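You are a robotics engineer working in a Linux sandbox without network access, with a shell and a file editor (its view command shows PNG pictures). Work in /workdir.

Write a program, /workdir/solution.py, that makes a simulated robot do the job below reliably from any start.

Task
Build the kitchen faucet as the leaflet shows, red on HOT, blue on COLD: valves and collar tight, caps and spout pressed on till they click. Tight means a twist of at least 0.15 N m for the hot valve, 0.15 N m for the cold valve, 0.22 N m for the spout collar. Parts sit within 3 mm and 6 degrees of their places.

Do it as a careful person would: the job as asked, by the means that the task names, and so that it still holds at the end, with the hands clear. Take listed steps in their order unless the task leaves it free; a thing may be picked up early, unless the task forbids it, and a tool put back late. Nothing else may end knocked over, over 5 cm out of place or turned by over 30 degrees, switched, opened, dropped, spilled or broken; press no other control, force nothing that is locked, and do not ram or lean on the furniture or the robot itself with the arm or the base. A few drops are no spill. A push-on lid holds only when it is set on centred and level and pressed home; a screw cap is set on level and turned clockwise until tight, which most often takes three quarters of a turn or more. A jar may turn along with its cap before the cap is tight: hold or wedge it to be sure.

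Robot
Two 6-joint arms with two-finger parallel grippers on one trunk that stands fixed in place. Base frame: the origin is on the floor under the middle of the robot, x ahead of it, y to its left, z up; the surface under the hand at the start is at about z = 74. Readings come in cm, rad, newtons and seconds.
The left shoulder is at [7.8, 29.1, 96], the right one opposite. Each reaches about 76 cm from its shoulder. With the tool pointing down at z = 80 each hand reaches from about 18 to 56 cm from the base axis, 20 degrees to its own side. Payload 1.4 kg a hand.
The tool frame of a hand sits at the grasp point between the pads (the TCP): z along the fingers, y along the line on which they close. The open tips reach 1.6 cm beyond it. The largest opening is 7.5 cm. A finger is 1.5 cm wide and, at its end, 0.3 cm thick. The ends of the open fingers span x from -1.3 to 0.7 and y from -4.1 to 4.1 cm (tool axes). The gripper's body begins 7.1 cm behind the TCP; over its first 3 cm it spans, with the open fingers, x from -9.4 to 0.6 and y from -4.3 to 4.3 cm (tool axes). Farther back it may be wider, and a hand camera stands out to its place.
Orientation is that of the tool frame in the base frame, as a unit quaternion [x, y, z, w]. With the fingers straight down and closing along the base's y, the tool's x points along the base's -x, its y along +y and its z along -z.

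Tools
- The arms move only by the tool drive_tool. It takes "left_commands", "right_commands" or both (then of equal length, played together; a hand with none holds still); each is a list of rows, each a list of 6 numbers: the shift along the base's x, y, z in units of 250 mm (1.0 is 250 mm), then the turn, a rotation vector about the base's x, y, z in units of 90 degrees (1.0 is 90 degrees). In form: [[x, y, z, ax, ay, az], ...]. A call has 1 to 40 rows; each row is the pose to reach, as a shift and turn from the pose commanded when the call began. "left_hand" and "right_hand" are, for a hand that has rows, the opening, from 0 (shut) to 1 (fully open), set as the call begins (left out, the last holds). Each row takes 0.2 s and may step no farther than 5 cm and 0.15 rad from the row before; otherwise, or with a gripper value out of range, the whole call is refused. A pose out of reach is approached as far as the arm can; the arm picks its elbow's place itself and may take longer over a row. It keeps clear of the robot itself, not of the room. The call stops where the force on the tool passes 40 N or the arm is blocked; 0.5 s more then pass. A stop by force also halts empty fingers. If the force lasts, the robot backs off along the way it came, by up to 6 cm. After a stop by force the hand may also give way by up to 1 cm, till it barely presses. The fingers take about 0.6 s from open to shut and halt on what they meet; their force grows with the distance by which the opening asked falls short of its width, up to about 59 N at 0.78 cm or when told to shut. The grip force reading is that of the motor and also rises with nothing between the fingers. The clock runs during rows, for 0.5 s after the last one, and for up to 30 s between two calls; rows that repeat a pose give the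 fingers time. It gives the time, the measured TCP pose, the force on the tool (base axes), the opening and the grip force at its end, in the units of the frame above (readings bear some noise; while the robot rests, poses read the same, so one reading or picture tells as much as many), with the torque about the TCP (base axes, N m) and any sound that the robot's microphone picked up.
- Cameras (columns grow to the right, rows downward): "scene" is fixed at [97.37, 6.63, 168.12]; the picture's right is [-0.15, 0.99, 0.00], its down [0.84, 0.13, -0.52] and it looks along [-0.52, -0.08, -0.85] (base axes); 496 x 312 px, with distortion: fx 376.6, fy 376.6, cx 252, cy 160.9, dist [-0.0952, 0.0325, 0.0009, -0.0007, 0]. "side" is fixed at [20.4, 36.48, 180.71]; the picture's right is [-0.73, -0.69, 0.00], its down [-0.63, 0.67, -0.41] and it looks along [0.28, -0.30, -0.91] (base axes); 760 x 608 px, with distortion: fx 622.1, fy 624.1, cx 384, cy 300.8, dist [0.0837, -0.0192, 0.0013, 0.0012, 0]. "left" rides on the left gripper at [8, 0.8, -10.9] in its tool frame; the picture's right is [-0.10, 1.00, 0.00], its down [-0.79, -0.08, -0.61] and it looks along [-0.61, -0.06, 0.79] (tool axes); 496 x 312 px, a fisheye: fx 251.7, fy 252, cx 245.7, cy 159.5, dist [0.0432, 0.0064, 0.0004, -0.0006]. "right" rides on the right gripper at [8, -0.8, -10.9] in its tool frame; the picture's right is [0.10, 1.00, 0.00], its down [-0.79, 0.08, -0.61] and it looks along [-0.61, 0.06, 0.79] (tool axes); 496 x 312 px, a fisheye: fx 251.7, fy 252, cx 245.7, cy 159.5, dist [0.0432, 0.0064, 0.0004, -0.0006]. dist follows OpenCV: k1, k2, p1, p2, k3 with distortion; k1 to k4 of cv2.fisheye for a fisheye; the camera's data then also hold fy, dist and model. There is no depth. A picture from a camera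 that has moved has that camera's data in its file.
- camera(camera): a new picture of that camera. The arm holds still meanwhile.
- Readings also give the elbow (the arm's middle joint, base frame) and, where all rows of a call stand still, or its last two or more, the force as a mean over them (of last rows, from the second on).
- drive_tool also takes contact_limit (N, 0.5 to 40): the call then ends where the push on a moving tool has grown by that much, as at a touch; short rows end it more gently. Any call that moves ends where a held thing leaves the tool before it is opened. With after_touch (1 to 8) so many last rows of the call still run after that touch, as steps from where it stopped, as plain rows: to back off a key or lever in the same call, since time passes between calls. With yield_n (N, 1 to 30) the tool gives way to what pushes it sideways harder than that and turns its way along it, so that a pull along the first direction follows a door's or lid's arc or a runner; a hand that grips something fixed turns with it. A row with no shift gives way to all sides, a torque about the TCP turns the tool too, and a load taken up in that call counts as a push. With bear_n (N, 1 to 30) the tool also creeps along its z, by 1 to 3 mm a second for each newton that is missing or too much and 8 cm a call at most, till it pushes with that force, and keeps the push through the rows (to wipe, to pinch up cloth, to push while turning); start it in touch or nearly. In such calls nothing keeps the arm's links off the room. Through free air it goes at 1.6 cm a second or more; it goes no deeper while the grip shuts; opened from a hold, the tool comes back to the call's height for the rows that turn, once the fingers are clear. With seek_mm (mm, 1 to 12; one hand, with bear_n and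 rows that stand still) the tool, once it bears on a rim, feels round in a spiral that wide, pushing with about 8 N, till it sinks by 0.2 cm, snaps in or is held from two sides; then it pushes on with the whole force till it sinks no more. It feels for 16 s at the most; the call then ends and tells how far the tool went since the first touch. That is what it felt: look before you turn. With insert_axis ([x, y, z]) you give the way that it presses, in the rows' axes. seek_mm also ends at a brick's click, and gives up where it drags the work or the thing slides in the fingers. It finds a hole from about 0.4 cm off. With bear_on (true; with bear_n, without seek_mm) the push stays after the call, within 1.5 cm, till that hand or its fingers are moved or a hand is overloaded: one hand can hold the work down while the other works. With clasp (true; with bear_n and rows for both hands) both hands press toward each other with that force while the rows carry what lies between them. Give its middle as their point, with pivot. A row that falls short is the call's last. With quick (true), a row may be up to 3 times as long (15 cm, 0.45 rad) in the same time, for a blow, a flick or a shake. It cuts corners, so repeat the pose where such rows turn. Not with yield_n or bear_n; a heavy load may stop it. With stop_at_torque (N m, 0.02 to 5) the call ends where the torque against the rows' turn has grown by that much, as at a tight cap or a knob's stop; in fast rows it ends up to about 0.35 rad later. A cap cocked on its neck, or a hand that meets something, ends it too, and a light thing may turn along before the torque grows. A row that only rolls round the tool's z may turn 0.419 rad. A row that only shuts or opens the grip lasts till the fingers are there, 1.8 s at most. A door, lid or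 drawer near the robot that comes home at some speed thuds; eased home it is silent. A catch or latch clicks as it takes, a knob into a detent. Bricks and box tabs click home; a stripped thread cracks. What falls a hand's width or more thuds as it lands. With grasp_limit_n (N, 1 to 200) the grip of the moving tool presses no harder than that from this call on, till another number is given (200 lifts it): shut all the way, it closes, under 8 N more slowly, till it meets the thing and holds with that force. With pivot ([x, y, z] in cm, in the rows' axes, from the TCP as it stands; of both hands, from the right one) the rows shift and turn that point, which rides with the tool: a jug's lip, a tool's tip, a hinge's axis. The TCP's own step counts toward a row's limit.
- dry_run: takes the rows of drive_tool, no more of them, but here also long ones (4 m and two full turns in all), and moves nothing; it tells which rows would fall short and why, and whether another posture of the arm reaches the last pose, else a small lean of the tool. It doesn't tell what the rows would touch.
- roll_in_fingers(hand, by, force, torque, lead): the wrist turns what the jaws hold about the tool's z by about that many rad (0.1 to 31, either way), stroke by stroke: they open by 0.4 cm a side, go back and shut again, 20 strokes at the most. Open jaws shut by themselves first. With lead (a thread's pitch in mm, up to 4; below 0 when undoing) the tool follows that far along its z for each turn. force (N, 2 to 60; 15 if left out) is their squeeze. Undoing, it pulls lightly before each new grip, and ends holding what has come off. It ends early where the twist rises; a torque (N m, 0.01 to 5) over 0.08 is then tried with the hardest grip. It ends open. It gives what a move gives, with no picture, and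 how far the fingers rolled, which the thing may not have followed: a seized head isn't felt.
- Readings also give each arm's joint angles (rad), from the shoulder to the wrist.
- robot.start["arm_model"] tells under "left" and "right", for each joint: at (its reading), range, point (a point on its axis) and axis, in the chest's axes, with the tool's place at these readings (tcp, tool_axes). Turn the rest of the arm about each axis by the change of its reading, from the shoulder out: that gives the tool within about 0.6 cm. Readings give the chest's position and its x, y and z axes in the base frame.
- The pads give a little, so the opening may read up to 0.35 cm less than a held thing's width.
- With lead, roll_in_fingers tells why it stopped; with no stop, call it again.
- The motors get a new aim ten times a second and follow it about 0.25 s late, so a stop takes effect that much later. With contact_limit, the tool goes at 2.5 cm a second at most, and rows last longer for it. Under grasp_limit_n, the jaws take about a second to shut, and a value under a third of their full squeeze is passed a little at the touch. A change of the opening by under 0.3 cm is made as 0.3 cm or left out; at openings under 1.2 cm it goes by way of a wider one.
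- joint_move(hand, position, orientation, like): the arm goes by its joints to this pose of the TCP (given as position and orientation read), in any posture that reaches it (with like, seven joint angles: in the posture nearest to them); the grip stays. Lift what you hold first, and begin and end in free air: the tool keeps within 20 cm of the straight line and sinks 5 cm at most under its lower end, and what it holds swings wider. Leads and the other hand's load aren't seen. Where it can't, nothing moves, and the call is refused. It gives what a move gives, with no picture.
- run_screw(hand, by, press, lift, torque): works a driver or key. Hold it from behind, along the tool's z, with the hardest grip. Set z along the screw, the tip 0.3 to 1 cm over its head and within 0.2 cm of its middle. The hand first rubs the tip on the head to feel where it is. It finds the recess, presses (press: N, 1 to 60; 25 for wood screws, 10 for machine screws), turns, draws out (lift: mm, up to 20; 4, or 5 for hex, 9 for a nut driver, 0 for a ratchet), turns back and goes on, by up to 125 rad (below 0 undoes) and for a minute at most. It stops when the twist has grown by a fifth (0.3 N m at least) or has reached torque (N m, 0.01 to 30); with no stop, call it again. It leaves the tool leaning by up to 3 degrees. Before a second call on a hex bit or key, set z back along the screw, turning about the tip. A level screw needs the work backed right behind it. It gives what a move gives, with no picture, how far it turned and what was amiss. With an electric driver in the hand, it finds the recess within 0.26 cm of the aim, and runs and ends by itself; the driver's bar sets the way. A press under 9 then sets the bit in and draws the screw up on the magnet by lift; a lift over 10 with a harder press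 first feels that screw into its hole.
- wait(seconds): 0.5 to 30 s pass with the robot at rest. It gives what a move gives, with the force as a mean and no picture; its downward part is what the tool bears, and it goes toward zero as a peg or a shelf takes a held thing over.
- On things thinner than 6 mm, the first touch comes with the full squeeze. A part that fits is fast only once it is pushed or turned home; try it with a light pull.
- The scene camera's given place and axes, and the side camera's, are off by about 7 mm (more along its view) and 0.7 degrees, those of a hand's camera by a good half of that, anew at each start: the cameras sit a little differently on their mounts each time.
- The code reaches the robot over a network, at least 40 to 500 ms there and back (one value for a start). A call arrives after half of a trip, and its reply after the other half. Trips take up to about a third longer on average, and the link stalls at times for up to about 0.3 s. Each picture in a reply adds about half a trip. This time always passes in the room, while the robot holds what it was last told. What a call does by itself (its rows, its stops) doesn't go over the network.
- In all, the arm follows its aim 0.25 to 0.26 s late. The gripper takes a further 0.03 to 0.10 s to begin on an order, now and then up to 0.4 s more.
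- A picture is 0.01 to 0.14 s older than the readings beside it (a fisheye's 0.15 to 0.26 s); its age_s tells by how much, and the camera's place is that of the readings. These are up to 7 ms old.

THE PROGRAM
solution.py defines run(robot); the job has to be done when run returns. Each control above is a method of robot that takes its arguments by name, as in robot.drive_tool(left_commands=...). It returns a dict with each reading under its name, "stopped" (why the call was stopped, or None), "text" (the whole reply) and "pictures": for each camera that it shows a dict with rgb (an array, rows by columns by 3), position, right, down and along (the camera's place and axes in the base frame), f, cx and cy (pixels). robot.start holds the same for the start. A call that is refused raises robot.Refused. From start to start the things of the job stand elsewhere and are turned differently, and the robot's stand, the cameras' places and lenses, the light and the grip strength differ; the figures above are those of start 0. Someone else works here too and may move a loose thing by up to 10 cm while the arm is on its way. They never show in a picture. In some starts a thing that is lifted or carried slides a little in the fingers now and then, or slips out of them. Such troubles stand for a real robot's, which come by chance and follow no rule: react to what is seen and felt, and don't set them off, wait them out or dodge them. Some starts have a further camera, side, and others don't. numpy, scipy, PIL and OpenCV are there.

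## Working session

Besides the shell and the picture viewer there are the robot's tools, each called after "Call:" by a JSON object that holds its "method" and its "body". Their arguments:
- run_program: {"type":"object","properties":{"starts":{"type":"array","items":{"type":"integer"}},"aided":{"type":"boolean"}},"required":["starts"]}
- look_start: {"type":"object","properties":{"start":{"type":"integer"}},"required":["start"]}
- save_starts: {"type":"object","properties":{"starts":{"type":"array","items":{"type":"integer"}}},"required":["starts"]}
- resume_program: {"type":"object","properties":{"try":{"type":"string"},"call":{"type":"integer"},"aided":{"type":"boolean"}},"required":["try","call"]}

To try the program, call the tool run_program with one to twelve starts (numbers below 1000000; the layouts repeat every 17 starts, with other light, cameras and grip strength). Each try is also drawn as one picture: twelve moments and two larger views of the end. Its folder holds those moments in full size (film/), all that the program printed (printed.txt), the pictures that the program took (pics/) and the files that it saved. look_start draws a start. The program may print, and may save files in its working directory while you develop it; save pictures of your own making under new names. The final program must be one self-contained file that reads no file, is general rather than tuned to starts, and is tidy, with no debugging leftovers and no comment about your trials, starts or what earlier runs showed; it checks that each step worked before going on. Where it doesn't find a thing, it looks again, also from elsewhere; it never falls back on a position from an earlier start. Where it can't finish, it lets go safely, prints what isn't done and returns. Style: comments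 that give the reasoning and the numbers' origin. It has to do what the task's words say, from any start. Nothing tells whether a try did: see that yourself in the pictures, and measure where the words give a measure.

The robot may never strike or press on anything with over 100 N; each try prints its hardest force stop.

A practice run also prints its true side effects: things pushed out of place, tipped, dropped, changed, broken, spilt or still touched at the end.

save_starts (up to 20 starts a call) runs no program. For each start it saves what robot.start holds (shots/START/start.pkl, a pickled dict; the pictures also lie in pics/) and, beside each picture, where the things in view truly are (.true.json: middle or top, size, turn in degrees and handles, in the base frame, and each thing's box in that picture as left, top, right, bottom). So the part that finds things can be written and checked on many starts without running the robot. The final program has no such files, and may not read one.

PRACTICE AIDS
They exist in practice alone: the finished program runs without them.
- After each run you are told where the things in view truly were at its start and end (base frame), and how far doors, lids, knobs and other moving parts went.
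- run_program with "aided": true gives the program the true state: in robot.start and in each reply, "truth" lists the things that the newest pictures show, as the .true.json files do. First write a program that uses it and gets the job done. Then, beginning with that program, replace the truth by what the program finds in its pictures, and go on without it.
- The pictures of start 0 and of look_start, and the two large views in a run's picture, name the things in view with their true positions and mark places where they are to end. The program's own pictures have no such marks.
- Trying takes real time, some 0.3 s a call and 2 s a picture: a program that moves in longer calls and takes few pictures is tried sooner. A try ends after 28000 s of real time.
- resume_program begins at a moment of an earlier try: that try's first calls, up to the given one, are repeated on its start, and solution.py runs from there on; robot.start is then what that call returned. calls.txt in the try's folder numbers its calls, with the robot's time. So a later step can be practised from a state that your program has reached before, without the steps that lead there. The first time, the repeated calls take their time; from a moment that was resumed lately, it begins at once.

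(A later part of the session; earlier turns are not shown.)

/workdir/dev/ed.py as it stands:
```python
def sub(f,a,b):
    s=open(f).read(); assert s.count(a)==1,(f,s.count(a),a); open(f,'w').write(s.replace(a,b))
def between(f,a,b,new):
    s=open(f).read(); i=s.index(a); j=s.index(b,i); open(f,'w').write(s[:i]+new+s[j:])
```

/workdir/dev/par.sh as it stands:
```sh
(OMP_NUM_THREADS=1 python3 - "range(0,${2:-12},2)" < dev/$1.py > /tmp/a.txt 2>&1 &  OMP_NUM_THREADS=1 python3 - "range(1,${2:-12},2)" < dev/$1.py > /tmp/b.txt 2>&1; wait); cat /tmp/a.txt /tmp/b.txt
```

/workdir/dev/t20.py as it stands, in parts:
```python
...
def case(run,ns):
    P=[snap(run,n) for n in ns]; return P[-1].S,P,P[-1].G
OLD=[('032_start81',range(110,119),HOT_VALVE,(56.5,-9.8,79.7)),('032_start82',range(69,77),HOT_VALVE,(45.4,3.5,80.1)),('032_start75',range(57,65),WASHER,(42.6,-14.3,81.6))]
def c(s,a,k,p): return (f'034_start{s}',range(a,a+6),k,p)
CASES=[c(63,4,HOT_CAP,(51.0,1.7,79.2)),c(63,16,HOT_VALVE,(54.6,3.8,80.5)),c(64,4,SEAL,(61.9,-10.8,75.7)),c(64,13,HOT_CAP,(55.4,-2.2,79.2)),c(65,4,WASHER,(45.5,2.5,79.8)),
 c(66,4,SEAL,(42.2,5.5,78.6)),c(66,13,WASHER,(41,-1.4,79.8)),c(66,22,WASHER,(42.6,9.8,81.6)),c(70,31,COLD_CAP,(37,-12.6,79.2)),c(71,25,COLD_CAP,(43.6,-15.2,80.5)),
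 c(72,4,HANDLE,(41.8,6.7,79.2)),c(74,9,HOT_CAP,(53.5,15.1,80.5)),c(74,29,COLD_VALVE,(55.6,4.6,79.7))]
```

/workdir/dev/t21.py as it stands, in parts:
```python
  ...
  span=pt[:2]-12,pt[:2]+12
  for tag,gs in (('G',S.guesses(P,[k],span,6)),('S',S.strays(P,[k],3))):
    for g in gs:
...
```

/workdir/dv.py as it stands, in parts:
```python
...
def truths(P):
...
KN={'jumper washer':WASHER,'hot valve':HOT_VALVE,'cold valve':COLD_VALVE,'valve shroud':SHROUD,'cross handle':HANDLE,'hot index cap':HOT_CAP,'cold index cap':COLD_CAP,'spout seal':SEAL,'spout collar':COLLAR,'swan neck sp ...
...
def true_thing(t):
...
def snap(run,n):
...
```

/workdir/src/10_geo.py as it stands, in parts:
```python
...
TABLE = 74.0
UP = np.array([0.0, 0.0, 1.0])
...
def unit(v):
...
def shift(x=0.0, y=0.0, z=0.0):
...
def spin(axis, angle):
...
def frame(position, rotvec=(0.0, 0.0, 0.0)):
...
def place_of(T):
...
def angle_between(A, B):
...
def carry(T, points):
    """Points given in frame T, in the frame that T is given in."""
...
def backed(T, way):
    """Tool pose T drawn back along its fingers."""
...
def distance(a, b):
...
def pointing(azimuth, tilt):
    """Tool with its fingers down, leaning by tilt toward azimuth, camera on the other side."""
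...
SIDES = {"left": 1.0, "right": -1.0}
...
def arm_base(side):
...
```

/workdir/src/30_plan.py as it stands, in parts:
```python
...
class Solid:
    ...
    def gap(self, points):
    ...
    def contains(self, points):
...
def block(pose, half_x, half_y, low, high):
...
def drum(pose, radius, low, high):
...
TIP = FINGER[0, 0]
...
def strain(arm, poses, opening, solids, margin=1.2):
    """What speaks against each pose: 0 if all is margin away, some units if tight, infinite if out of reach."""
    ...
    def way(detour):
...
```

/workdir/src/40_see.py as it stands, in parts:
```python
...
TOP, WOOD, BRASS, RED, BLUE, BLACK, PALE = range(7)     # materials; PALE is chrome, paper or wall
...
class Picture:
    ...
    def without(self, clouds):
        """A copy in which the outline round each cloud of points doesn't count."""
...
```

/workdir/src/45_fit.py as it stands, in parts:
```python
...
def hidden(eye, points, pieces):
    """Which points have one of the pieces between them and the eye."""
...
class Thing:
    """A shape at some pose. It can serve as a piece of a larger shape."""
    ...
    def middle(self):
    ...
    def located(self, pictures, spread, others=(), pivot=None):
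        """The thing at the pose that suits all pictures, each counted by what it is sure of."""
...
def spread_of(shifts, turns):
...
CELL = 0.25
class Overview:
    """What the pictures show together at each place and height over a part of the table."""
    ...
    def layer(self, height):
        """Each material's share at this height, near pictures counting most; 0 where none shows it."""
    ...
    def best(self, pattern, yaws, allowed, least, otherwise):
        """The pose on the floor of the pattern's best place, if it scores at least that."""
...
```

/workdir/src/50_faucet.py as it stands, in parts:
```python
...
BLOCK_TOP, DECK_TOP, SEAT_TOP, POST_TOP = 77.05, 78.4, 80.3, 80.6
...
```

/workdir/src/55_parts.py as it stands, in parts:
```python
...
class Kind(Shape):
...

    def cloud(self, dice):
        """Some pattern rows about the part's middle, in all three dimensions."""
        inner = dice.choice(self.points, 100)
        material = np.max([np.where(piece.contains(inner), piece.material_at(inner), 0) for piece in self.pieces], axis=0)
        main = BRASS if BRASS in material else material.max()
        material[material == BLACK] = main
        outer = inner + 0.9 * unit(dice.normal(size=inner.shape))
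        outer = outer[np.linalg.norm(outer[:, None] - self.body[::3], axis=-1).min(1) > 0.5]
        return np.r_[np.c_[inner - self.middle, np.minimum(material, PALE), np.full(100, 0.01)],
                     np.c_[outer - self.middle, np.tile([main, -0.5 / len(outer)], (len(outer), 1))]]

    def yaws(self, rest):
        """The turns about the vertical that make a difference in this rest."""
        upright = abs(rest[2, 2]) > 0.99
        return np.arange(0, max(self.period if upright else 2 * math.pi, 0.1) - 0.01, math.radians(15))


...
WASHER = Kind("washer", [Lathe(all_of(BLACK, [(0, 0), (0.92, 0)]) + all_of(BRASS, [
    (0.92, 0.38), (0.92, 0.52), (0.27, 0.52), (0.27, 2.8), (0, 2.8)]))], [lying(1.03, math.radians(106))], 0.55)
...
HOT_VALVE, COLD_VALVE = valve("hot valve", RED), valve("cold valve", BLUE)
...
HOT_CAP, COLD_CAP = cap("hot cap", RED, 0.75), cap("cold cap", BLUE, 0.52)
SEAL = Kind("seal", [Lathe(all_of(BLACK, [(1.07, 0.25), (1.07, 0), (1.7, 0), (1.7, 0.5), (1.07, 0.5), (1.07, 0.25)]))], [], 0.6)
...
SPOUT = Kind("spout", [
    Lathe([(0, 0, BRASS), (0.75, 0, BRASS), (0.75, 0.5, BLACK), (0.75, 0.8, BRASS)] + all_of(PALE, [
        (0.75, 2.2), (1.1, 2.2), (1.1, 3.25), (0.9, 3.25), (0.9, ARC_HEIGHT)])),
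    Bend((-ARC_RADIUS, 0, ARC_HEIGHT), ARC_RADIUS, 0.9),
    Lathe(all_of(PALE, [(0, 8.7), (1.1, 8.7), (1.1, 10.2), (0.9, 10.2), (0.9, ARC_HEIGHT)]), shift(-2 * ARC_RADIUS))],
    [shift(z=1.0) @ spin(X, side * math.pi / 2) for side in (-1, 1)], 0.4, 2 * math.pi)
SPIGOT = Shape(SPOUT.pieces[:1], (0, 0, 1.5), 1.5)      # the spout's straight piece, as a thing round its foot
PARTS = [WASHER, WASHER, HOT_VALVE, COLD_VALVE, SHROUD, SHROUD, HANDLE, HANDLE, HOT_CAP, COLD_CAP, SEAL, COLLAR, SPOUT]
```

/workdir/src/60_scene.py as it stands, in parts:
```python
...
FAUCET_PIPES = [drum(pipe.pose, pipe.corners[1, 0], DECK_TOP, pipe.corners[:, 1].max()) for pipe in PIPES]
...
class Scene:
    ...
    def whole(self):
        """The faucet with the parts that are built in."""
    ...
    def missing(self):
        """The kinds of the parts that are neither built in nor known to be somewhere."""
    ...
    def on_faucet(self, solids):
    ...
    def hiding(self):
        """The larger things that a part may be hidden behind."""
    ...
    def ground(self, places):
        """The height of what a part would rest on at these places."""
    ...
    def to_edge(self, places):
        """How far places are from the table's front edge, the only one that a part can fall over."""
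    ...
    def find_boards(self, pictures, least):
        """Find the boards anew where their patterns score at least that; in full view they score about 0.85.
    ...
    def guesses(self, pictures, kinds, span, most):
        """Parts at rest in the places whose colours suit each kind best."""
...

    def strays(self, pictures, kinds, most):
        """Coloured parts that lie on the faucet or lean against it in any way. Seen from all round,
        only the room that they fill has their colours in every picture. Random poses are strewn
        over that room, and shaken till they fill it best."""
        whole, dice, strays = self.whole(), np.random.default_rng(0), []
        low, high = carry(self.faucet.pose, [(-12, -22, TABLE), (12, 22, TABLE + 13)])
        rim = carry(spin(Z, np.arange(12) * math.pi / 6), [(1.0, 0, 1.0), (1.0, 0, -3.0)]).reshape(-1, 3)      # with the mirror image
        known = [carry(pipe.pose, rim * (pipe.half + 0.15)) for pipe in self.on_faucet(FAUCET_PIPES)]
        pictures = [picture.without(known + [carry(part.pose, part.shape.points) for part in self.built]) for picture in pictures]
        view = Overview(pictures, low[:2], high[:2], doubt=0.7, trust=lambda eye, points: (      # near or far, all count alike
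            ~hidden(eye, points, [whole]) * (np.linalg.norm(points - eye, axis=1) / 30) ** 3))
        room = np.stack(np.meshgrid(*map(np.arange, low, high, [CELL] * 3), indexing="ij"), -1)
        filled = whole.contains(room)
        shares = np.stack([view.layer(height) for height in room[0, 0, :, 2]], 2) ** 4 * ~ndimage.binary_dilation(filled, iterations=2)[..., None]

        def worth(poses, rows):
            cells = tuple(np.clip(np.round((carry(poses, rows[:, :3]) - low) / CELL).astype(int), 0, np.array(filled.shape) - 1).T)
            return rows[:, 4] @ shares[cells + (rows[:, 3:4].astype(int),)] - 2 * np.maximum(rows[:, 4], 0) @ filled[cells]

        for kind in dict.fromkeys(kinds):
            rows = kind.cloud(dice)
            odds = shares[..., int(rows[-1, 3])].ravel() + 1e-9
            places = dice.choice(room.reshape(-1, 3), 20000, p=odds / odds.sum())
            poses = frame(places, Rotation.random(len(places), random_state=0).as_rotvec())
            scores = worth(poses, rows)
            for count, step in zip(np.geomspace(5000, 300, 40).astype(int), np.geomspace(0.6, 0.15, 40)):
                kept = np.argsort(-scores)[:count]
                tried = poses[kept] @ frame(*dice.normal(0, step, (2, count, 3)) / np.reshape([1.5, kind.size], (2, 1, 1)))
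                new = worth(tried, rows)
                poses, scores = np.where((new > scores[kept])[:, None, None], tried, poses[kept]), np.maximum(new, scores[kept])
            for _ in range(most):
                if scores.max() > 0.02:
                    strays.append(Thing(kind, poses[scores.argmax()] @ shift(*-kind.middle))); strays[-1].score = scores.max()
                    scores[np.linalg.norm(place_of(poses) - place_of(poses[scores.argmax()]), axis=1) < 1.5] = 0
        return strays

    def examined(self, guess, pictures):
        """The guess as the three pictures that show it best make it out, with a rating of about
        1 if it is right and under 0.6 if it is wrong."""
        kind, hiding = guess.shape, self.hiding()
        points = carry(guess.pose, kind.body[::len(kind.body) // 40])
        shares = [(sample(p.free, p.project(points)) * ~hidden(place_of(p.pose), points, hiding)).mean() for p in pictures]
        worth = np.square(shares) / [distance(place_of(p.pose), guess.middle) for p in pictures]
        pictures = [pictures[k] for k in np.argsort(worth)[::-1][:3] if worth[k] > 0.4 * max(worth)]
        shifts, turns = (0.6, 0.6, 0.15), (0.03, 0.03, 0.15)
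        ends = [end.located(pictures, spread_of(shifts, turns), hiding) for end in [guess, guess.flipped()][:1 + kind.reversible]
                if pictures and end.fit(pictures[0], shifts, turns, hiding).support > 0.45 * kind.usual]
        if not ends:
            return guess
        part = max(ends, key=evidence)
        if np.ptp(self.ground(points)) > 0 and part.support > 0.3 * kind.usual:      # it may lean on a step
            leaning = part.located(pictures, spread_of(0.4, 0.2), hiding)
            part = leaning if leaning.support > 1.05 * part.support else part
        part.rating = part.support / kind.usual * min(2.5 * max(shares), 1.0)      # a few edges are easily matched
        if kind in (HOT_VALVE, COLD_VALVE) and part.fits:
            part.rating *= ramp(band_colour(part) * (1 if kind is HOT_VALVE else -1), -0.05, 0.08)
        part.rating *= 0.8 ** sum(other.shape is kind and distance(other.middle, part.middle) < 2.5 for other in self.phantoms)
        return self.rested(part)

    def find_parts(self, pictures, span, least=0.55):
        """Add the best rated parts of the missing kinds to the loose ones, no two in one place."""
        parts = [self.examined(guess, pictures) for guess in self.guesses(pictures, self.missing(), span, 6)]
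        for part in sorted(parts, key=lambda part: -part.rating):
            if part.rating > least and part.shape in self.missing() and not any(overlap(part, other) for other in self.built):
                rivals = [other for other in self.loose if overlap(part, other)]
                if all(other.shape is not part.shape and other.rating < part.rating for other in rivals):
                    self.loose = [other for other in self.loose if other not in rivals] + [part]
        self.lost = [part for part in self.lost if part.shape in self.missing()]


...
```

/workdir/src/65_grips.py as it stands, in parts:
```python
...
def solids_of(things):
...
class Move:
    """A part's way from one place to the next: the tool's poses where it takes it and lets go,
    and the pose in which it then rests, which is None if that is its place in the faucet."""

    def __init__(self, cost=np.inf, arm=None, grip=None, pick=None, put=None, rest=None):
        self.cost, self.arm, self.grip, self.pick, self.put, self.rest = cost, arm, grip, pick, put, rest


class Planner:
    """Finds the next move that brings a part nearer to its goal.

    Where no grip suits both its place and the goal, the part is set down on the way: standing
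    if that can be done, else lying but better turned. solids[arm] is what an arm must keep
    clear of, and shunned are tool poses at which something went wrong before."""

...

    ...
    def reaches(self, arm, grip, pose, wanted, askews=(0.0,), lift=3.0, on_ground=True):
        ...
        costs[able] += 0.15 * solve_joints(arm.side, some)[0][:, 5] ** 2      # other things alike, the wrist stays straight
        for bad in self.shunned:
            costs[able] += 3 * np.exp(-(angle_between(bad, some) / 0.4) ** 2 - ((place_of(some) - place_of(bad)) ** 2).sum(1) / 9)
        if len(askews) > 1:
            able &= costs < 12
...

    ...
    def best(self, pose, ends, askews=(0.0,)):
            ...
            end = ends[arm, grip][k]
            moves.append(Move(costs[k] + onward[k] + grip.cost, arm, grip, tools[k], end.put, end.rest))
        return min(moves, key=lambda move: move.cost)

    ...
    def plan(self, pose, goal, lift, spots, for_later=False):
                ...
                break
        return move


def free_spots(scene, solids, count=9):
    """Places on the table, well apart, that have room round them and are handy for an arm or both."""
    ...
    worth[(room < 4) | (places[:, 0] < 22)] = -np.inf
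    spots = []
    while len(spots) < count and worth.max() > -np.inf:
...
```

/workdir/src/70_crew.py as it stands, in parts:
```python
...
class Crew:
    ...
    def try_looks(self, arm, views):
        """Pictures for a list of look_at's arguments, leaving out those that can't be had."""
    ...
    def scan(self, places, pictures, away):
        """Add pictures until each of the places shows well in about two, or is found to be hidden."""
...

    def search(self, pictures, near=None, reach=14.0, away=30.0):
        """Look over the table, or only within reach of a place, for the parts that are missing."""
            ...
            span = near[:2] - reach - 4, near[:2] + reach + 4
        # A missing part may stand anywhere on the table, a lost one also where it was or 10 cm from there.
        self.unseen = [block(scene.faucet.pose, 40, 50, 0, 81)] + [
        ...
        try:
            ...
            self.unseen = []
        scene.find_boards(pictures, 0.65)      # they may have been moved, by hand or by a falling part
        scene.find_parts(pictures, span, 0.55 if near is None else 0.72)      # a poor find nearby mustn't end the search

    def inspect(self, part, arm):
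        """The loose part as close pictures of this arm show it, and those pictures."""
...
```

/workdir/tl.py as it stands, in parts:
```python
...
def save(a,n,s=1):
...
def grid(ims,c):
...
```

```bash
cd /workdir && python3 - <<'E'
exec(open('dev/t20.py').read())
ims=[]
for i in (1,12,14,7):
    run,ns,k,p=(CASES+OLD)[i]; S,P,G=case(run,ns); pt=carry(G,p); whole=S.whole()
    rim = carry(spin(Z, np.arange(12) * math.pi / 6), [(1.0, 0, 1.0), (1.0, 0, -3.0)]).reshape(-1, 3)
    known = [carry(pipe.pose, rim * (pipe.half + 0.15)) for pipe in S.on_faucet(FAUCET_PIPES)]
    Q=[q.without(known) for q in P]
    view=Overview(Q,pt[:2]-6,pt[:2]+6,doubt=.7,trust=lambda eye,points:~hidden(eye,points,[whole])*(np.linalg.norm(points - eye, axis=1) / 30) ** 3)
    for h in (78.6,79.2,79.8,80.4,81,81.6,82.2,82.8):
        L=view.layer(h); im=np.dstack([L[...,BRASS]**4+L[...,RED]**4,L[...,BRASS]**4,L[...,BLUE]**4]); ims.append(lab(cv2.resize((np.clip(im*1.5,0,1)*255).astype(np.uint8),(192,192),interpolation=0),f'{h} {L[...,BRASS].max():.2f}'))
save(grid(ims,8),'s')
E
```

```text
(no output)
```

View /workdir/v/s.png

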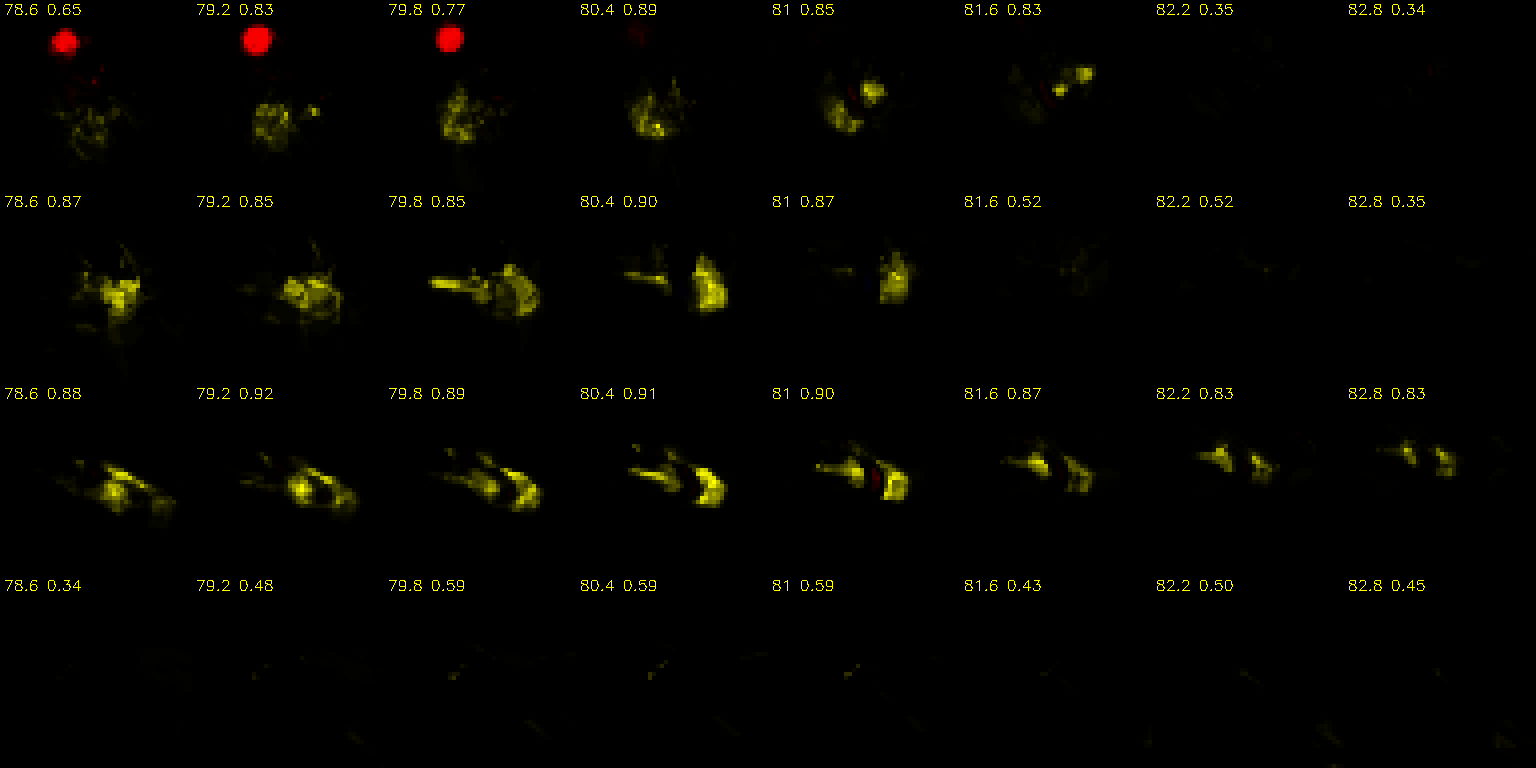

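```bash
cd /workdir && python3 - <<'E'
exec(open('dev/ed.py').read())
between('src/55_parts.py','    def cloud(self','    def yaws(self','')
between('src/60_scene.py','    def strays(self','    def examined(self','''    def strays(self, pictures, kinds, most):
        """Coloured parts that lie on the faucet or lean against it in any way. Seen from all round,
        only the room that they fill has their colours in every picture. Random poses are strewn
        over that room, and shaken till they fill it best."""
        whole, dice, strays = self.whole(), np.random.default_rng(0), []
        rim = carry(spin(Z, np.arange(12) * math.pi / 6), [(1.0, 0, 1.0), (1.0, 0, -3.0)]).reshape(-1, 3)      # with the mirror image
        known = [carry(pipe.pose, rim * (pipe.half + 0.15)) for pipe in self.on_faucet(FAUCET_PIPES)]
        known += [carry(part.pose, part.shape.points) for part in self.built + self.loose]
        low, high = carry(self.faucet.pose, [(-12, -22, TABLE), (12, 22, TABLE + 13)])
        view = Overview([picture.without(known) for picture in pictures], low[:2], high[:2], doubt=0.7, trust=lambda eye, points: (
            ~hidden(eye, points, [whole]) * (np.linalg.norm(points - eye, axis=1) / 30) ** 3))      # near or far, all count alike
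        room = np.stack(np.meshgrid(*map(np.arange, low, high, [CELL] * 3), indexing="ij"), -1)
        shares, filled = np.stack([view.layer(height) for height in room[0, 0, :, 2]], 2), whole.contains(room)

        def cells(poses, points):
            return tuple(np.clip(np.round((carry(poses, points) - low) / CELL).astype(int), 0, np.array(filled.shape) - 1).T)

        for kind in [kind for kind in dict.fromkeys(kinds) if kind in COLOURS]:
            hull = shares[..., COLOURS[kind]].sum(-1) ** 4 * ~filled + 1e-9
            worth = hull - 2 * filled
            inner = dice.choice(kind.points, 120) - kind.middle
            outer = inner + 0.9 * unit(dice.normal(size=inner.shape))
            outer = outer[np.linalg.norm(outer[:, None] + kind.middle - kind.points, axis=-1).min(1) > 0.6]
            poses = frame(dice.choice(room.reshape(-1, 3), 8000, p=hull.ravel() / hull.sum()), dice.normal(0, 2, (8000, 3)))
            scores = np.full(len(poses), -np.inf)
            for count, step in zip(np.geomspace(len(poses), 500, 50).astype(int), np.geomspace(0.6, 0.15, 50)):
                kept = np.argsort(-scores)[:count]
                tried = poses[kept] @ frame(dice.normal(0, step / 1.5, (count, 3)), dice.normal(0, step / kind.size, (count, 3)))
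                new = worth[cells(tried, inner)].mean(0) - 0.7 * hull[cells(tried, outer)].mean(0)
                poses, scores = np.where((new > scores[kept])[:, None, None], tried, poses[kept]), np.maximum(new, scores[kept])
            for _ in range(most):
                if scores.max() > 0.04:
                    strays.append(Thing(kind, poses[scores.argmax()] @ shift(*-kind.middle))); strays[-1].score = scores.max()
                    scores[np.linalg.norm(place_of(poses) - place_of(poses[scores.argmax()]), axis=1) < 1.0] = 0
        return strays

''')
sub('src/55_parts.py','PARTS = [','''COLOURS = {WASHER: [BRASS], HOT_VALVE: [BRASS, RED], COLD_VALVE: [BRASS, BLUE], HOT_CAP: [RED], COLD_CAP: [BLUE], SEAL: [BLACK]}
PARTS = [''')
E
sh dev/par.sh t22 16 | sort -n; sh dev/par.sh t21 16 | sort -n
```

```text
1 hot valve [0.25 [-3.96 -2.28 -1.21] t99] [0.24 [-3.18 -1.64 -1.25] t99]
2 seal [0.26 [-0.27  0.03  0.29] t98] [0.16 [-0.12 -1.39 -1.19] t64] [0.15 [-0.05  0.72 -0.86] t129] [0.14 [ 0.77  0.77 -1.57] t72]
4 washer [0.29 [ 1.29 -0.04 -0.52] t89] [0.29 [-1.   -0.16 -0.79] t103] [0.28 [-0.45 -1.06 -0.72] t97] [0.28 [ 0.4  -0.39  0.13] t21]
5 seal [0.34 [ 0.22 -0.04  0.07] t4] [0.15 [-0.2  -0.13  1.18] t126] [0.13 [-1.97 -0.96  1.02] t35] [0.13 [-1.34 -2.09  0.07] t176]
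6 washer [0.28 [-0.85  0.64 -0.53] t99] [0.27 [ 1.11  0.19 -0.25] t78] [0.25 [ 0.75 -1.15 -0.67] t100] [0.25 [-1.29 -0.27 -0.39] t88]
7 washer [0.30 [ -0.43 -11.07  -2.3 ] t95] [0.28 [ -0.61 -12.44  -2.51] t97] [0.28 [ -2.34 -10.62  -2.25] t95] [0.27 [ -1.27 -10.42  -2.14] t80]
12 cold valve [0.25 [-0.47  2.39  1.06] t58] [0.23 [ 0.43  0.29 -0.65] t115] [0.23 [0.59 3.01 0.69] t68] [0.22 [ 0.7   2.65 -0.31] t109]
13 hot valve [0.49 [-0.97  0.27 -0.28] t128] [0.48 [-2.62 -0.1   1.45] t45] [0.43 [-1.97 -0.84  0.89] t69] [0.42 [-3.06 -0.23  0.47] t79]
14 hot valve [0.26 [0.38 2.39 0.67] t49] [0.25 [ 0.69  0.17 -0.52] t98] [0.24 [-0.33 -0.1  -0.56] t104] [0.24 [ 1.15  2.78 -0.08] t84]
15 washer [0.08 [-0.61  1.85 -0.78] t75] [0.07 [-0.01  1.45 -0.02] t75] [0.07 [ 0.05 -0.85 -0.36] t82] [0.07 [-0.69 -0.49 -1.03] t103]
0 63 hot cap 4s GOOD G0.74(s0.00 d0.3>0.1 t0) S0.57(s0.43 d0.2>0.1 t70) G0.40(s0.00 d0.3>0.3 t90) | BAD G0.00(s0.00 d3.9>3.9 t90)
1 63 hot valve 4s GOOD  | BAD G0.00(s0.00 d3.3>3.3 t0) G0.00(s0.00 d1.9>1.9 t0) G0.00(s0.00 d3.7>3.7 t90)
2 64 seal 4s GOOD S0.88(s0.26 d0.4>0.3 t93) | BAD G0.00(s0.00 d2.1>2.1 t0) G0.00(s0.00 d4.3>4.3 t0) S0.00(s0.16 d1.8>2.1 t50)
3 64 hot cap 4s GOOD G0.68(s0.00 d0.1>0.1 t0) S0.38(s0.45 d0.3>0.2 t90) G0.00(s0.00 d0.2>0.2 t90) | BAD G0.00(s0.00 d10.5>10.5 t0) G0.00(s0.00 d10.8>10.8 t90) G0.00(s0.00 d7.7>7.7 t90)
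4 65 washer 4s GOOD G0.95(s0.00 d0.2>0.1 t0) | BAD G1.16(s0.00 d9.6>9.7 t0) S0.51(s0.29 d1.4>1.2 t97) G0.00(s0.00 d9.7>9.7 t106)
5 66 seal 4s GOOD S1.19(s0.34 d0.2>0.1 t0) G1.18(s0.00 d0.0>0.1 t0) | BAD S0.56(s0.15 d1.2>0.7 t134) S0.25(s0.13 d2.4>2.4 t46)
6 66 washer 4s GOOD G0.84(s0.00 d0.0>0.3 t1) | BAD S0.37(s0.27 d1.2>1.2 t81) G0.00(s0.00 d7.4>7.4 t0) G0.00(s0.00 d5.8>5.8 t0)
7 66 washer 4s GOOD  | BAD G0.84(s0.00 d11.5>11.5 t1) S0.42(s0.30 d11.3>11.3 t99) G0.00(s0.00 d5.9>5.9 t0)
8 70 cold cap 4s GOOD G1.02(s0.00 d0.3>0.2 t0) G0.46(s0.00 d0.2>0.3 t90) S0.46(s0.29 d0.2>0.3 t90) | BAD 
9 71 cold cap 3s GOOD  | BAD G0.00(s0.00 d11.7>11.7 t0) G0.00(s0.00 d11.6>11.6 t90) S0.00(s0.04 d1.3>1.2 t23)
10 72 handle 2s GOOD  | BAD G0.00(s0.00 d11.7>11.7 t0) G0.00(s0.00 d14.2>14.2 t0) G0.00(s0.00 d5.2>5.2 t0)
11 74 hot cap 4s GOOD S0.00(s0.15 d1.2>0.6 t25) S0.00(s0.14 d0.4>0.1 t154) | BAD G0.00(s0.00 d8.7>8.7 t0) G0.00(s0.00 d8.2>8.2 t90) S0.00(s0.13 d1.4>1.4 t23)
12 74 cold valve 5s GOOD S0.97(s0.23 d0.8>0.1 t92) | BAD S0.18(s0.23 d3.1>3.4 t74) G0.00(s0.00 d6.1>6.1 t0) G0.00(s0.00 d2.9>2.9 t0)
13 81 hot valve 7s GOOD  | BAD G0.32(s0.00 d1.7>2.0 t90) G0.00(s0.00 d1.4>1.4 t0) G0.00(s0.00 d2.7>2.7 t0)
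14 82 hot valve 6s GOOD S0.88(s0.24 d0.7>0.2 t80) S0.88(s0.25 d0.9>0.3 t81) | BAD G0.00(s0.00 d2.0>2.0 t0) G0.00(s0.00 d4.9>4.9 t0) G0.00(s0.00 d5.6>5.6 t0)
15 75 washer 5s GOOD  | BAD G0.52(s0.00 d9.7>9.5 t106) G0.22(s0.00 d16.1>15.4 t106) G0.19(s0.00 d9.1>8.7 t106)
```

```bash
cd /workdir && python3 - <<'E'
exec(open('dev/ed.py').read())
between('src/60_scene.py','            for _ in range(most):\n                if scores.max() > 0.04','        return strays','''            ends = carry(poses, [(0, 0, -kind.size), (0, 0, kind.size)])
            for _ in range(most):
                if scores.max() > 0.04:
                    strays.append(Thing(kind, poses[scores.argmax()] @ shift(*-kind.middle))); strays[-1].score = scores.max()
                    scores[np.linalg.norm(ends - ends[scores.argmax()], axis=-1).max(1) < 0.5 * kind.size] = 0
''')
sub('dev/t20.py','''    P=[snap(run,n) for n in ns]; return P[-1].S,P,P[-1].G''','''    P=[snap(run,n) for n in ns]; S,G=P[-1].S,P[-1].G
    tg=[c[3] for c in CASES+OLD if c[0]==run and c[1]==ns][0]
    if run[:3]=='034':
        for t in truths(P):
            if t['name'] in KN and distance(t['centre'],tg)>.5 and not any(distance(q.middle,carry(G,t['centre']))<1.5 for q in S.loose):
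                q=true_thing(t); S.loose.append(Thing(q.shape,G@q.pose))
    return S,P,G''')
E
sed -i 's/S.strays(P,\[k\],3)/S.strays(P,[k],16)/' dev/t21.py;  sh dev/par.sh t21 16 | sort -n
```

```text
0 63 hot cap 7s GOOD S0.74(s0.43 d0.2>0.2 t2) S0.74(s0.41 d0.1>0.1 t2) G0.74(s0.00 d0.3>0.1 t0) | BAD G0.00(s0.00 d3.9>3.9 t90)
1 63 hot valve 8s GOOD S0.96(s0.16 d0.5>0.3 t70) S0.96(s0.15 d0.4>0.3 t70) | BAD G0.00(s0.00 d3.3>3.3 t0) G0.00(s0.00 d1.9>1.9 t0) G0.00(s0.00 d3.7>3.7 t90)
2 64 seal 6s GOOD S0.91(s0.17 d0.3>0.2 t91) S0.91(s0.24 d0.5>0.3 t87) S0.91(s0.16 d0.4>0.3 t89) | BAD G0.00(s0.00 d2.1>2.1 t0) G0.00(s0.00 d4.3>4.3 t0) S0.00(s0.16 d1.8>2.1 t50)
3 64 hot cap 6s GOOD S0.69(s0.42 d0.3>0.1 t0) G0.68(s0.00 d0.1>0.1 t0) S0.67(s0.41 d0.3>0.1 t0) | BAD G0.00(s0.00 d10.5>10.5 t0) G0.00(s0.00 d10.8>10.8 t90) G0.00(s0.00 d7.7>7.7 t90)
4 65 washer 6s GOOD G0.95(s0.00 d0.2>0.1 t0) S0.92(s0.28 d0.6>0.3 t0) S0.82(s0.28 d0.6>0.4 t9) | BAD G1.16(s0.00 d9.6>9.7 t0) S0.51(s0.29 d1.4>1.2 t97) S0.48(s0.28 d1.3>1.8 t108)
5 66 seal 7s GOOD S1.20(s0.26 d0.4>0.1 t0) S1.20(s0.20 d0.5>0.1 t0) S1.19(s0.17 d0.6>0.1 t0) | BAD S0.56(s0.15 d1.2>0.7 t134)
6 66 washer 7s GOOD G0.84(s0.00 d0.0>0.3 t1) | BAD S0.46(s0.27 d1.1>1.1 t101) S0.42(s0.28 d1.3>1.1 t91) S0.40(s0.25 d1.2>1.3 t104)
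7 66 washer 6s GOOD  | BAD G0.84(s0.00 d11.5>11.5 t1) S0.44(s0.08 d12.3>13.0 t78) S0.38(s0.07 d14.8>14.9 t62)
8 70 cold cap 7s GOOD S1.06(s0.27 d0.5>0.2 t0) G1.02(s0.00 d0.3>0.2 t0) S0.87(s0.27 d0.2>0.3 t16) | BAD 
9 71 cold cap 3s GOOD S0.80(s0.04 d0.6>0.0 t22) | BAD G0.00(s0.00 d11.7>11.7 t0) G0.00(s0.00 d11.6>11.6 t90)
10 72 handle 2s GOOD  | BAD G0.00(s0.00 d11.7>11.7 t0) G0.00(s0.00 d14.2>14.2 t0) G0.00(s0.00 d5.2>5.2 t0)
11 74 hot cap 6s GOOD S0.46(s0.13 d1.0>0.4 t39) S0.38(s0.15 d0.4>0.1 t19) S0.37(s0.13 d0.6>0.4 t25) | BAD S0.31(s0.13 d1.2>0.8 t10) G0.00(s0.00 d8.7>8.7 t0) G0.00(s0.00 d8.2>8.2 t90)
12 74 cold valve 10s GOOD S1.01(s0.20 d0.5>0.2 t90) S0.99(s0.22 d0.5>0.2 t91) S0.98(s0.20 d0.8>0.2 t91) | BAD S0.43(s0.20 d1.3>0.9 t120) S0.22(s0.20 d2.8>3.4 t80) S0.19(s0.22 d3.1>3.4 t75)
13 81 hot valve 12s GOOD S0.87(s0.44 d0.8>0.2 t93) S0.86(s0.42 d1.1>0.3 t91) S0.84(s0.42 d1.0>0.2 t90) | BAD G0.32(s0.00 d1.7>2.0 t90) G0.00(s0.00 d1.4>1.4 t0) G0.00(s0.00 d2.7>2.7 t0)
14 82 hot valve 10s GOOD S0.88(s0.24 d0.7>0.2 t80) S0.88(s0.23 d0.5>0.2 t80) S0.88(s0.25 d0.9>0.3 t81) | BAD G0.00(s0.00 d2.0>2.0 t0) G0.00(s0.00 d4.9>4.9 t0) G0.00(s0.00 d5.6>5.6 t0)
15 75 washer 8s GOOD S0.00(s0.06 d0.4>0.7 t74) | BAD G0.52(s0.00 d9.7>9.5 t106) S0.42(s0.06 d0.8>1.3 t89) G0.22(s0.00 d16.1>15.4 t106)
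```

```bash
cd /workdir && python3 - <<'E'
exec(open('dev/ed.py').read())
f='src/60_scene.py'
sub(f,'def strays(self, pictures, kinds, most):','def strays(self, pictures, kinds):')
sub(f,'''            for _ in range(most):
                if scores.max() > 0.04:
                    strays.append(Thing(kind, poses[scores.argmax()] @ shift(*-kind.middle))); strays[-1].score = scores.max()
''','''            for _ in range(16):      # the edges will tell which of the best is right
                if scores.max() > 0.04:
                    stray = Thing(kind, poses[scores.argmax()] @ shift(*-kind.middle))
                    strays.append(stray.located(pictures, spread_of(0.4, 0.2), self.hiding()))
''')
sub(f,'''        if np.ptp(self.ground(points)) > 0 and part.support > 0.3 * kind.usual:      # it may lean on a step''','''        if self.ground(points).max() > TABLE and part.support > 0.3 * kind.usual:      # it may lean on something''')
sub(f,'''    def find_parts(self, pictures, span, least=0.55):
        """Add the best rated parts of the missing kinds to the loose ones, no two in one place."""
        parts = [self.examined(guess, pictures) for guess in self.guesses(pictures, self.missing(), span, 6)]
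''','''    def find_parts(self, pictures, span, least=0.55, strays=()):
        """Add the best rated parts of the missing kinds to the loose ones, no two in one place."""
        parts = [self.examined(guess, pictures) for guess in self.guesses(pictures, self.missing(), span, 6) + list(strays)]
''')
f='src/70_crew.py'
sub(f,'''    def search(self, pictures, near=None, reach=14.0, away=30.0):''','''    @contextlib.contextmanager
    def wary(self):
        """Meanwhile keep clear of the missing parts. One may stand anywhere on the table or the
        faucet, a lost one also where it was or 10 cm from there."""
        scene = self.scene
        self.unseen = [block(scene.faucet.pose, 40, 50, 0, 81), block(scene.faucet.pose, 5, 15, 0, 84)] + [
            drum(shift(*part.middle[:2]), part.shape.size + 10, 0, carry(part.pose, part.shape.body)[:, 2].max())
            for part in scene.lost]
        if SPOUT in scene.missing() and scene.spout_board is not None:
            self.unseen.append(block(scene.spout_board, 11, 9, 0, 93))
        try:
            yield
        finally:
            self.unseen = []

    def search(self, pictures, near=None, reach=14.0, away=30.0):''')
between(f,'        # A missing part may stand anywhere on the table, a lost one also','        scene.find_boards(pictures, 0.65)','''        with self.wary():
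            self.scan(places[wanted], pictures, away)
''')
sub(f,'''    def inspect(self, part, arm):''','''    def search_faucet(self):
        """Look at the faucet from all round, for missing parts that have fallen onto it."""
        scene, pictures = self.scene, []
        with self.wary():
            for arm, (azimuth, slant) in itertools.product(self.arms, ((-0.9, 0.7), (0.0, 0.1), (0.9, 0.6))):
                points = carry(scene.faucet.pose, [(0, y * arm.side, SEAT_TOP) for y in (-6, 4, 14)])
                pictures += self.try_looks(arm, [(points, slant, 24.0, {"azimuth": azimuth * arm.side, "unlike": pictures})])
        span = carry(scene.faucet.pose, [(-12, -22, 0), (12, 22, 0)])[:, :2]
        scene.find_parts(pictures, span, 0.66, scene.strays(pictures, scene.missing()))

    def inspect(self, part, arm):''')
f='src/65_grips.py'
sub(f,'''    and the pose in which it then rests, which is None if that is its place in the faucet."""

    def __init__(self, cost=np.inf, arm=None, grip=None, pick=None, put=None, rest=None):
        self.cost, self.arm, self.grip, self.pick, self.put, self.rest = cost, arm, grip, pick, put, rest
''','''    and the pose in which it then rests, which is None if that is its place in the faucet.
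    risk is the share of the cost that lies in taking it."""

    def __init__(self, cost=np.inf, arm=None, grip=None, pick=None, put=None, rest=None, risk=np.inf):
        self.cost, self.arm, self.grip, self.pick, self.put, self.rest, self.risk = cost, arm, grip, pick, put, rest, risk
''')
sub(f,'tools[k], end.put, end.rest))','tools[k], end.put, end.rest, costs[k]))')
sub(f,'''        for bad in self.shunned:
            costs[able] += 3 * np.exp(-(angle_between(bad, some) / 0.4) ** 2 - ((place_of(some) - place_of(bad)) ** 2).sum(1) / 9)
''','''        costs[able] += 3 * likeness(some, self.shunned)
''')
sub(f,'''class Planner:''','''def likeness(tools, others):
    """For each tool pose, about how many of the others are much the same."""
    return sum(np.exp(-(angle_between(other, tools) / 0.4) ** 2 - ((place_of(tools) - place_of(other)) ** 2).sum(-1) / 9)
               for other in others)


class Planner:''')
between(f,'def free_spots','    spots = []','''def handiness(scene, solids, places):
    """How good places on the table are for a part: with room round them, handy for an arm or both, and off the edge."""
    room = np.min([solid.gap(places + 1.0 * UP) for solid in solids], axis=0)
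    spans = np.linalg.norm(places[..., None, :2] - [arm_base(side)[:2] for side in SIDES.values()], axis=-1)
    worth = np.minimum(room, 8) - 0.15 * np.abs(spans.min(-1) - 34) - 0.1 * (spans.max(-1) - 45).clip(0, 15)
    return worth - 0.25 * np.maximum(14 - scene.to_edge(places), 0), room


def free_spots(scene, solids, count=9):
    """The handiest places on the table, well apart."""
    places = carry(scene.faucet.pose, [(x, y, TABLE) for x in np.arange(-22, 20, 1.5) for y in np.arange(-42, 43, 1.5)])
    worth, room = handiness(scene, solids, places)
    worth[(room < 4) | (places[:, 0] < 22)] = -np.inf
''')
sub(f,'''def handiness(''','''    def shove(self, part, things):
        """The way to push a part to a handier place with the shut fingertips: what speaks against
        it, the arm, the tool's pose behind the part, and the shift."""
        body, angles = carry(part.pose, self.kind.points), np.radians(np.arange(0, 360, 15))
        ways = np.c_[np.cos(angles), np.sin(angles), 0 * angles]
        shifts = ways[:, None] * np.arange(8.0)[:, None]
        room = np.min([solid.gap(body + shifts[..., None, :]).min(-1) for solid in things], axis=0)
        clear = np.minimum.accumulate(room, 1) > min(room[0, 0], 0.3) - 0.15
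        worth = np.where(clear, handiness(self.scene, things, (part.middle + shifts) * [1, 1, 0] + TABLE * UP)[0], -np.inf)
        worth[:, :3] = -np.inf
        shifts = shifts[np.arange(len(ways)), worth.argmax(1)]
        # The fingertips go down behind what lies in their path, to the height of the part's underside.
        along, across = (body - part.middle) @ ways.T, (body - part.middle) @ np.cross(UP, ways).T
        starts = part.middle + ways * (np.where(np.abs(across) < 1.2, along, 0).min(0) - 1.2)[:, None]
        starts[:, 2] = body[:, 2].min() + 0.3
        turns = (pointing(*np.meshgrid(np.radians(np.arange(-180, 180, 20)), np.arange(0, 1.1, 0.2)))[..., None, :, :]
                 @ spin(X, [0.0, -0.35, 0.35]) @ shift(z=-TIP)).reshape(-1, 4, 4)
        tools, best = frame(starts)[:, None] @ turns, (np.inf,) * 4
        for arm, k in itertools.product(self.solids, np.flatnonzero(np.isfinite(worth.max(1)))):
            solids, start = self.solids[arm], tools[k]
            risks = (strain(arm, np.array([start, backed(start, 2.5), backed(start, 5.0)]), 0.0, solids + solids_of([part])).sum(0)
                     + strain(arm, frame(shifts[k] * [[0.5], [1.0]])[:, None] @ start, 0.0, solids).sum(0)) / 2
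            costs = risks + 3 * likeness(start, self.shunned) + 1 + start[:, 2, 2] - worth[k].max()
            best = min(best, (costs.min(), risks[costs.argmin()], arm, start[costs.argmin()], shifts[k]), key=lambda way: way[0])
        return best[1:]


def handiness(''')
s=open(f).read().replace('        return move\n\n\n    def shove','        return move\n\n    def shove'); open(f,'w').write(s)
E
cat dev/p4.py dev/p6.py dev/p7.py
```

```text
from dv import *
# whole plan for every layout with true places: cost of each step's moves in order
for i in eval(sys.argv[1]):
    S,A=true_scene(i); j=Job.__new__(Job); j.arms=list(A.values()); j.rig=j.arms[0].rig; j.scene=S; j.unseen=[]; j.shunned=[]; line=f'{i}: '
    class Stop(Exception): pass
    def fetch(step,for_later=False):
        global line
        part=j.candidates(step)[0]; m=j.next_move(part,step,for_later); line+=f'[fwd {step.name} {m.cost:.1f}] '; part.pose=m.rest; raise Stop
    j.fetch=fetch
    for step in STEPS:
        try: j.bring_forward(step)
        except Stop: pass
    for step in STEPS:
        part=j.candidates(step)[0]; cs=[]
        for k in range(4):
            m=j.next_move(part,step); cs.append(round(float(m.cost),1))
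            if m.rest is None: break
            part.pose=m.rest
        S.loose.remove(part); S.built.append(Thing(step.kind,j.goal(step,step.seated)))
        if max(cs)>4 or len(cs)>2: line+=f'{step.name} {cs} | '
    print(line,flush=True)
from dv import *
# parts dropped along their routes: how often can't they be planned for?
OUT=[]
for i in eval(sys.argv[1]):
    rng=np.random.default_rng(i)
    S,A=true_scene(i); j=Job.__new__(Job); j.arms=list(A.values()); j.rig=j.arms[0].rig; j.scene=S; j.unseen=[]; j.shunned=[]; j.daring=0; costs=[]
    for step in STEPS[:-1]:
        part=j.candidates(step)[0]; S.loose.remove(part); goal=place_of(j.goal(step,step.entry+2.3))
        for _ in range(3):
            while True:
                u=rng.uniform(); at=part.middle+u*(goal-part.middle); h=4+(goal[2]-74)*u**2
                xy=at[:2]+rng.normal(size=2)*.45*h
                rest=step.kind.rests[rng.integers(len(step.kind.rests))]; g=S.ground(xy[None])[0]
                q=Thing(step.kind,shift(*xy,g)@spin(Z,rng.uniform(0,6.28))@rest); P=carry(q.pose,HANDLING[step.kind].points)
                if S.to_edge(q.middle)>1 and np.ptp(S.ground(P))==0 and not any(s.contains(P+.1*UP).any() for s in j.things()): break
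            S.loose.append(q); m=j.next_move(q,step); S.loose.remove(q); costs.append(m.cost)
            OUT.append((i,STEPS.index(step),q.pose,m.cost))
            if m.cost>12: print(i,FAU[i],step.name,np.round(q.middle-(*FAU[i],74),1),'up' if upright(q.pose) else 'lying',round(m.cost,1),flush=True)
        S.built.append(Thing(step.kind,j.goal(step,step.seated)))
    c=np.array(costs); print('#',i,len(c),(c>7).sum(),(c>12).sum(),(c>30).sum(),flush=True)
pickle.dump(OUT,open(f'/workdir/v/p6_{OUT[0][0]}.pkl','wb'))
from dv import *
# the hard cases of p6 anew
OUT=pickle.load(open('/workdir/v/p6_0.pkl','rb'))+pickle.load(open('/workdir/v/p6_1.pkl','rb'))
def case(i,k,pose):
    S,A=true_scene(i); j=Job.__new__(Job); j.arms=list(A.values()); j.rig=j.arms[0].rig; j.scene=S; j.unseen=[]; j.shunned=[]; j.daring=0
    for step in STEPS[:k+1]:
        S.loose.remove(j.candidates(step)[0])
        if step is not STEPS[k]: S.built.append(Thing(step.kind,j.goal(step,step.seated)))
    q=Thing(step.kind,pose); S.loose.append(q); return j,q,step
if __name__=='__main__':
  for i,k,pose,c in OUT:
    if c>12 and i in eval(sys.argv[1]):
        j,q,step=case(i,k,pose); m=j.next_move(q,step)
        print(i,step.name,np.round(q.middle-(*FAU[i],74),1),'up' if upright(q.pose) else 'lying',round(c,1),'->',round(m.cost,1),m.arm and HANDLING[q.shape].grips.index(m.grip),flush=True)
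```

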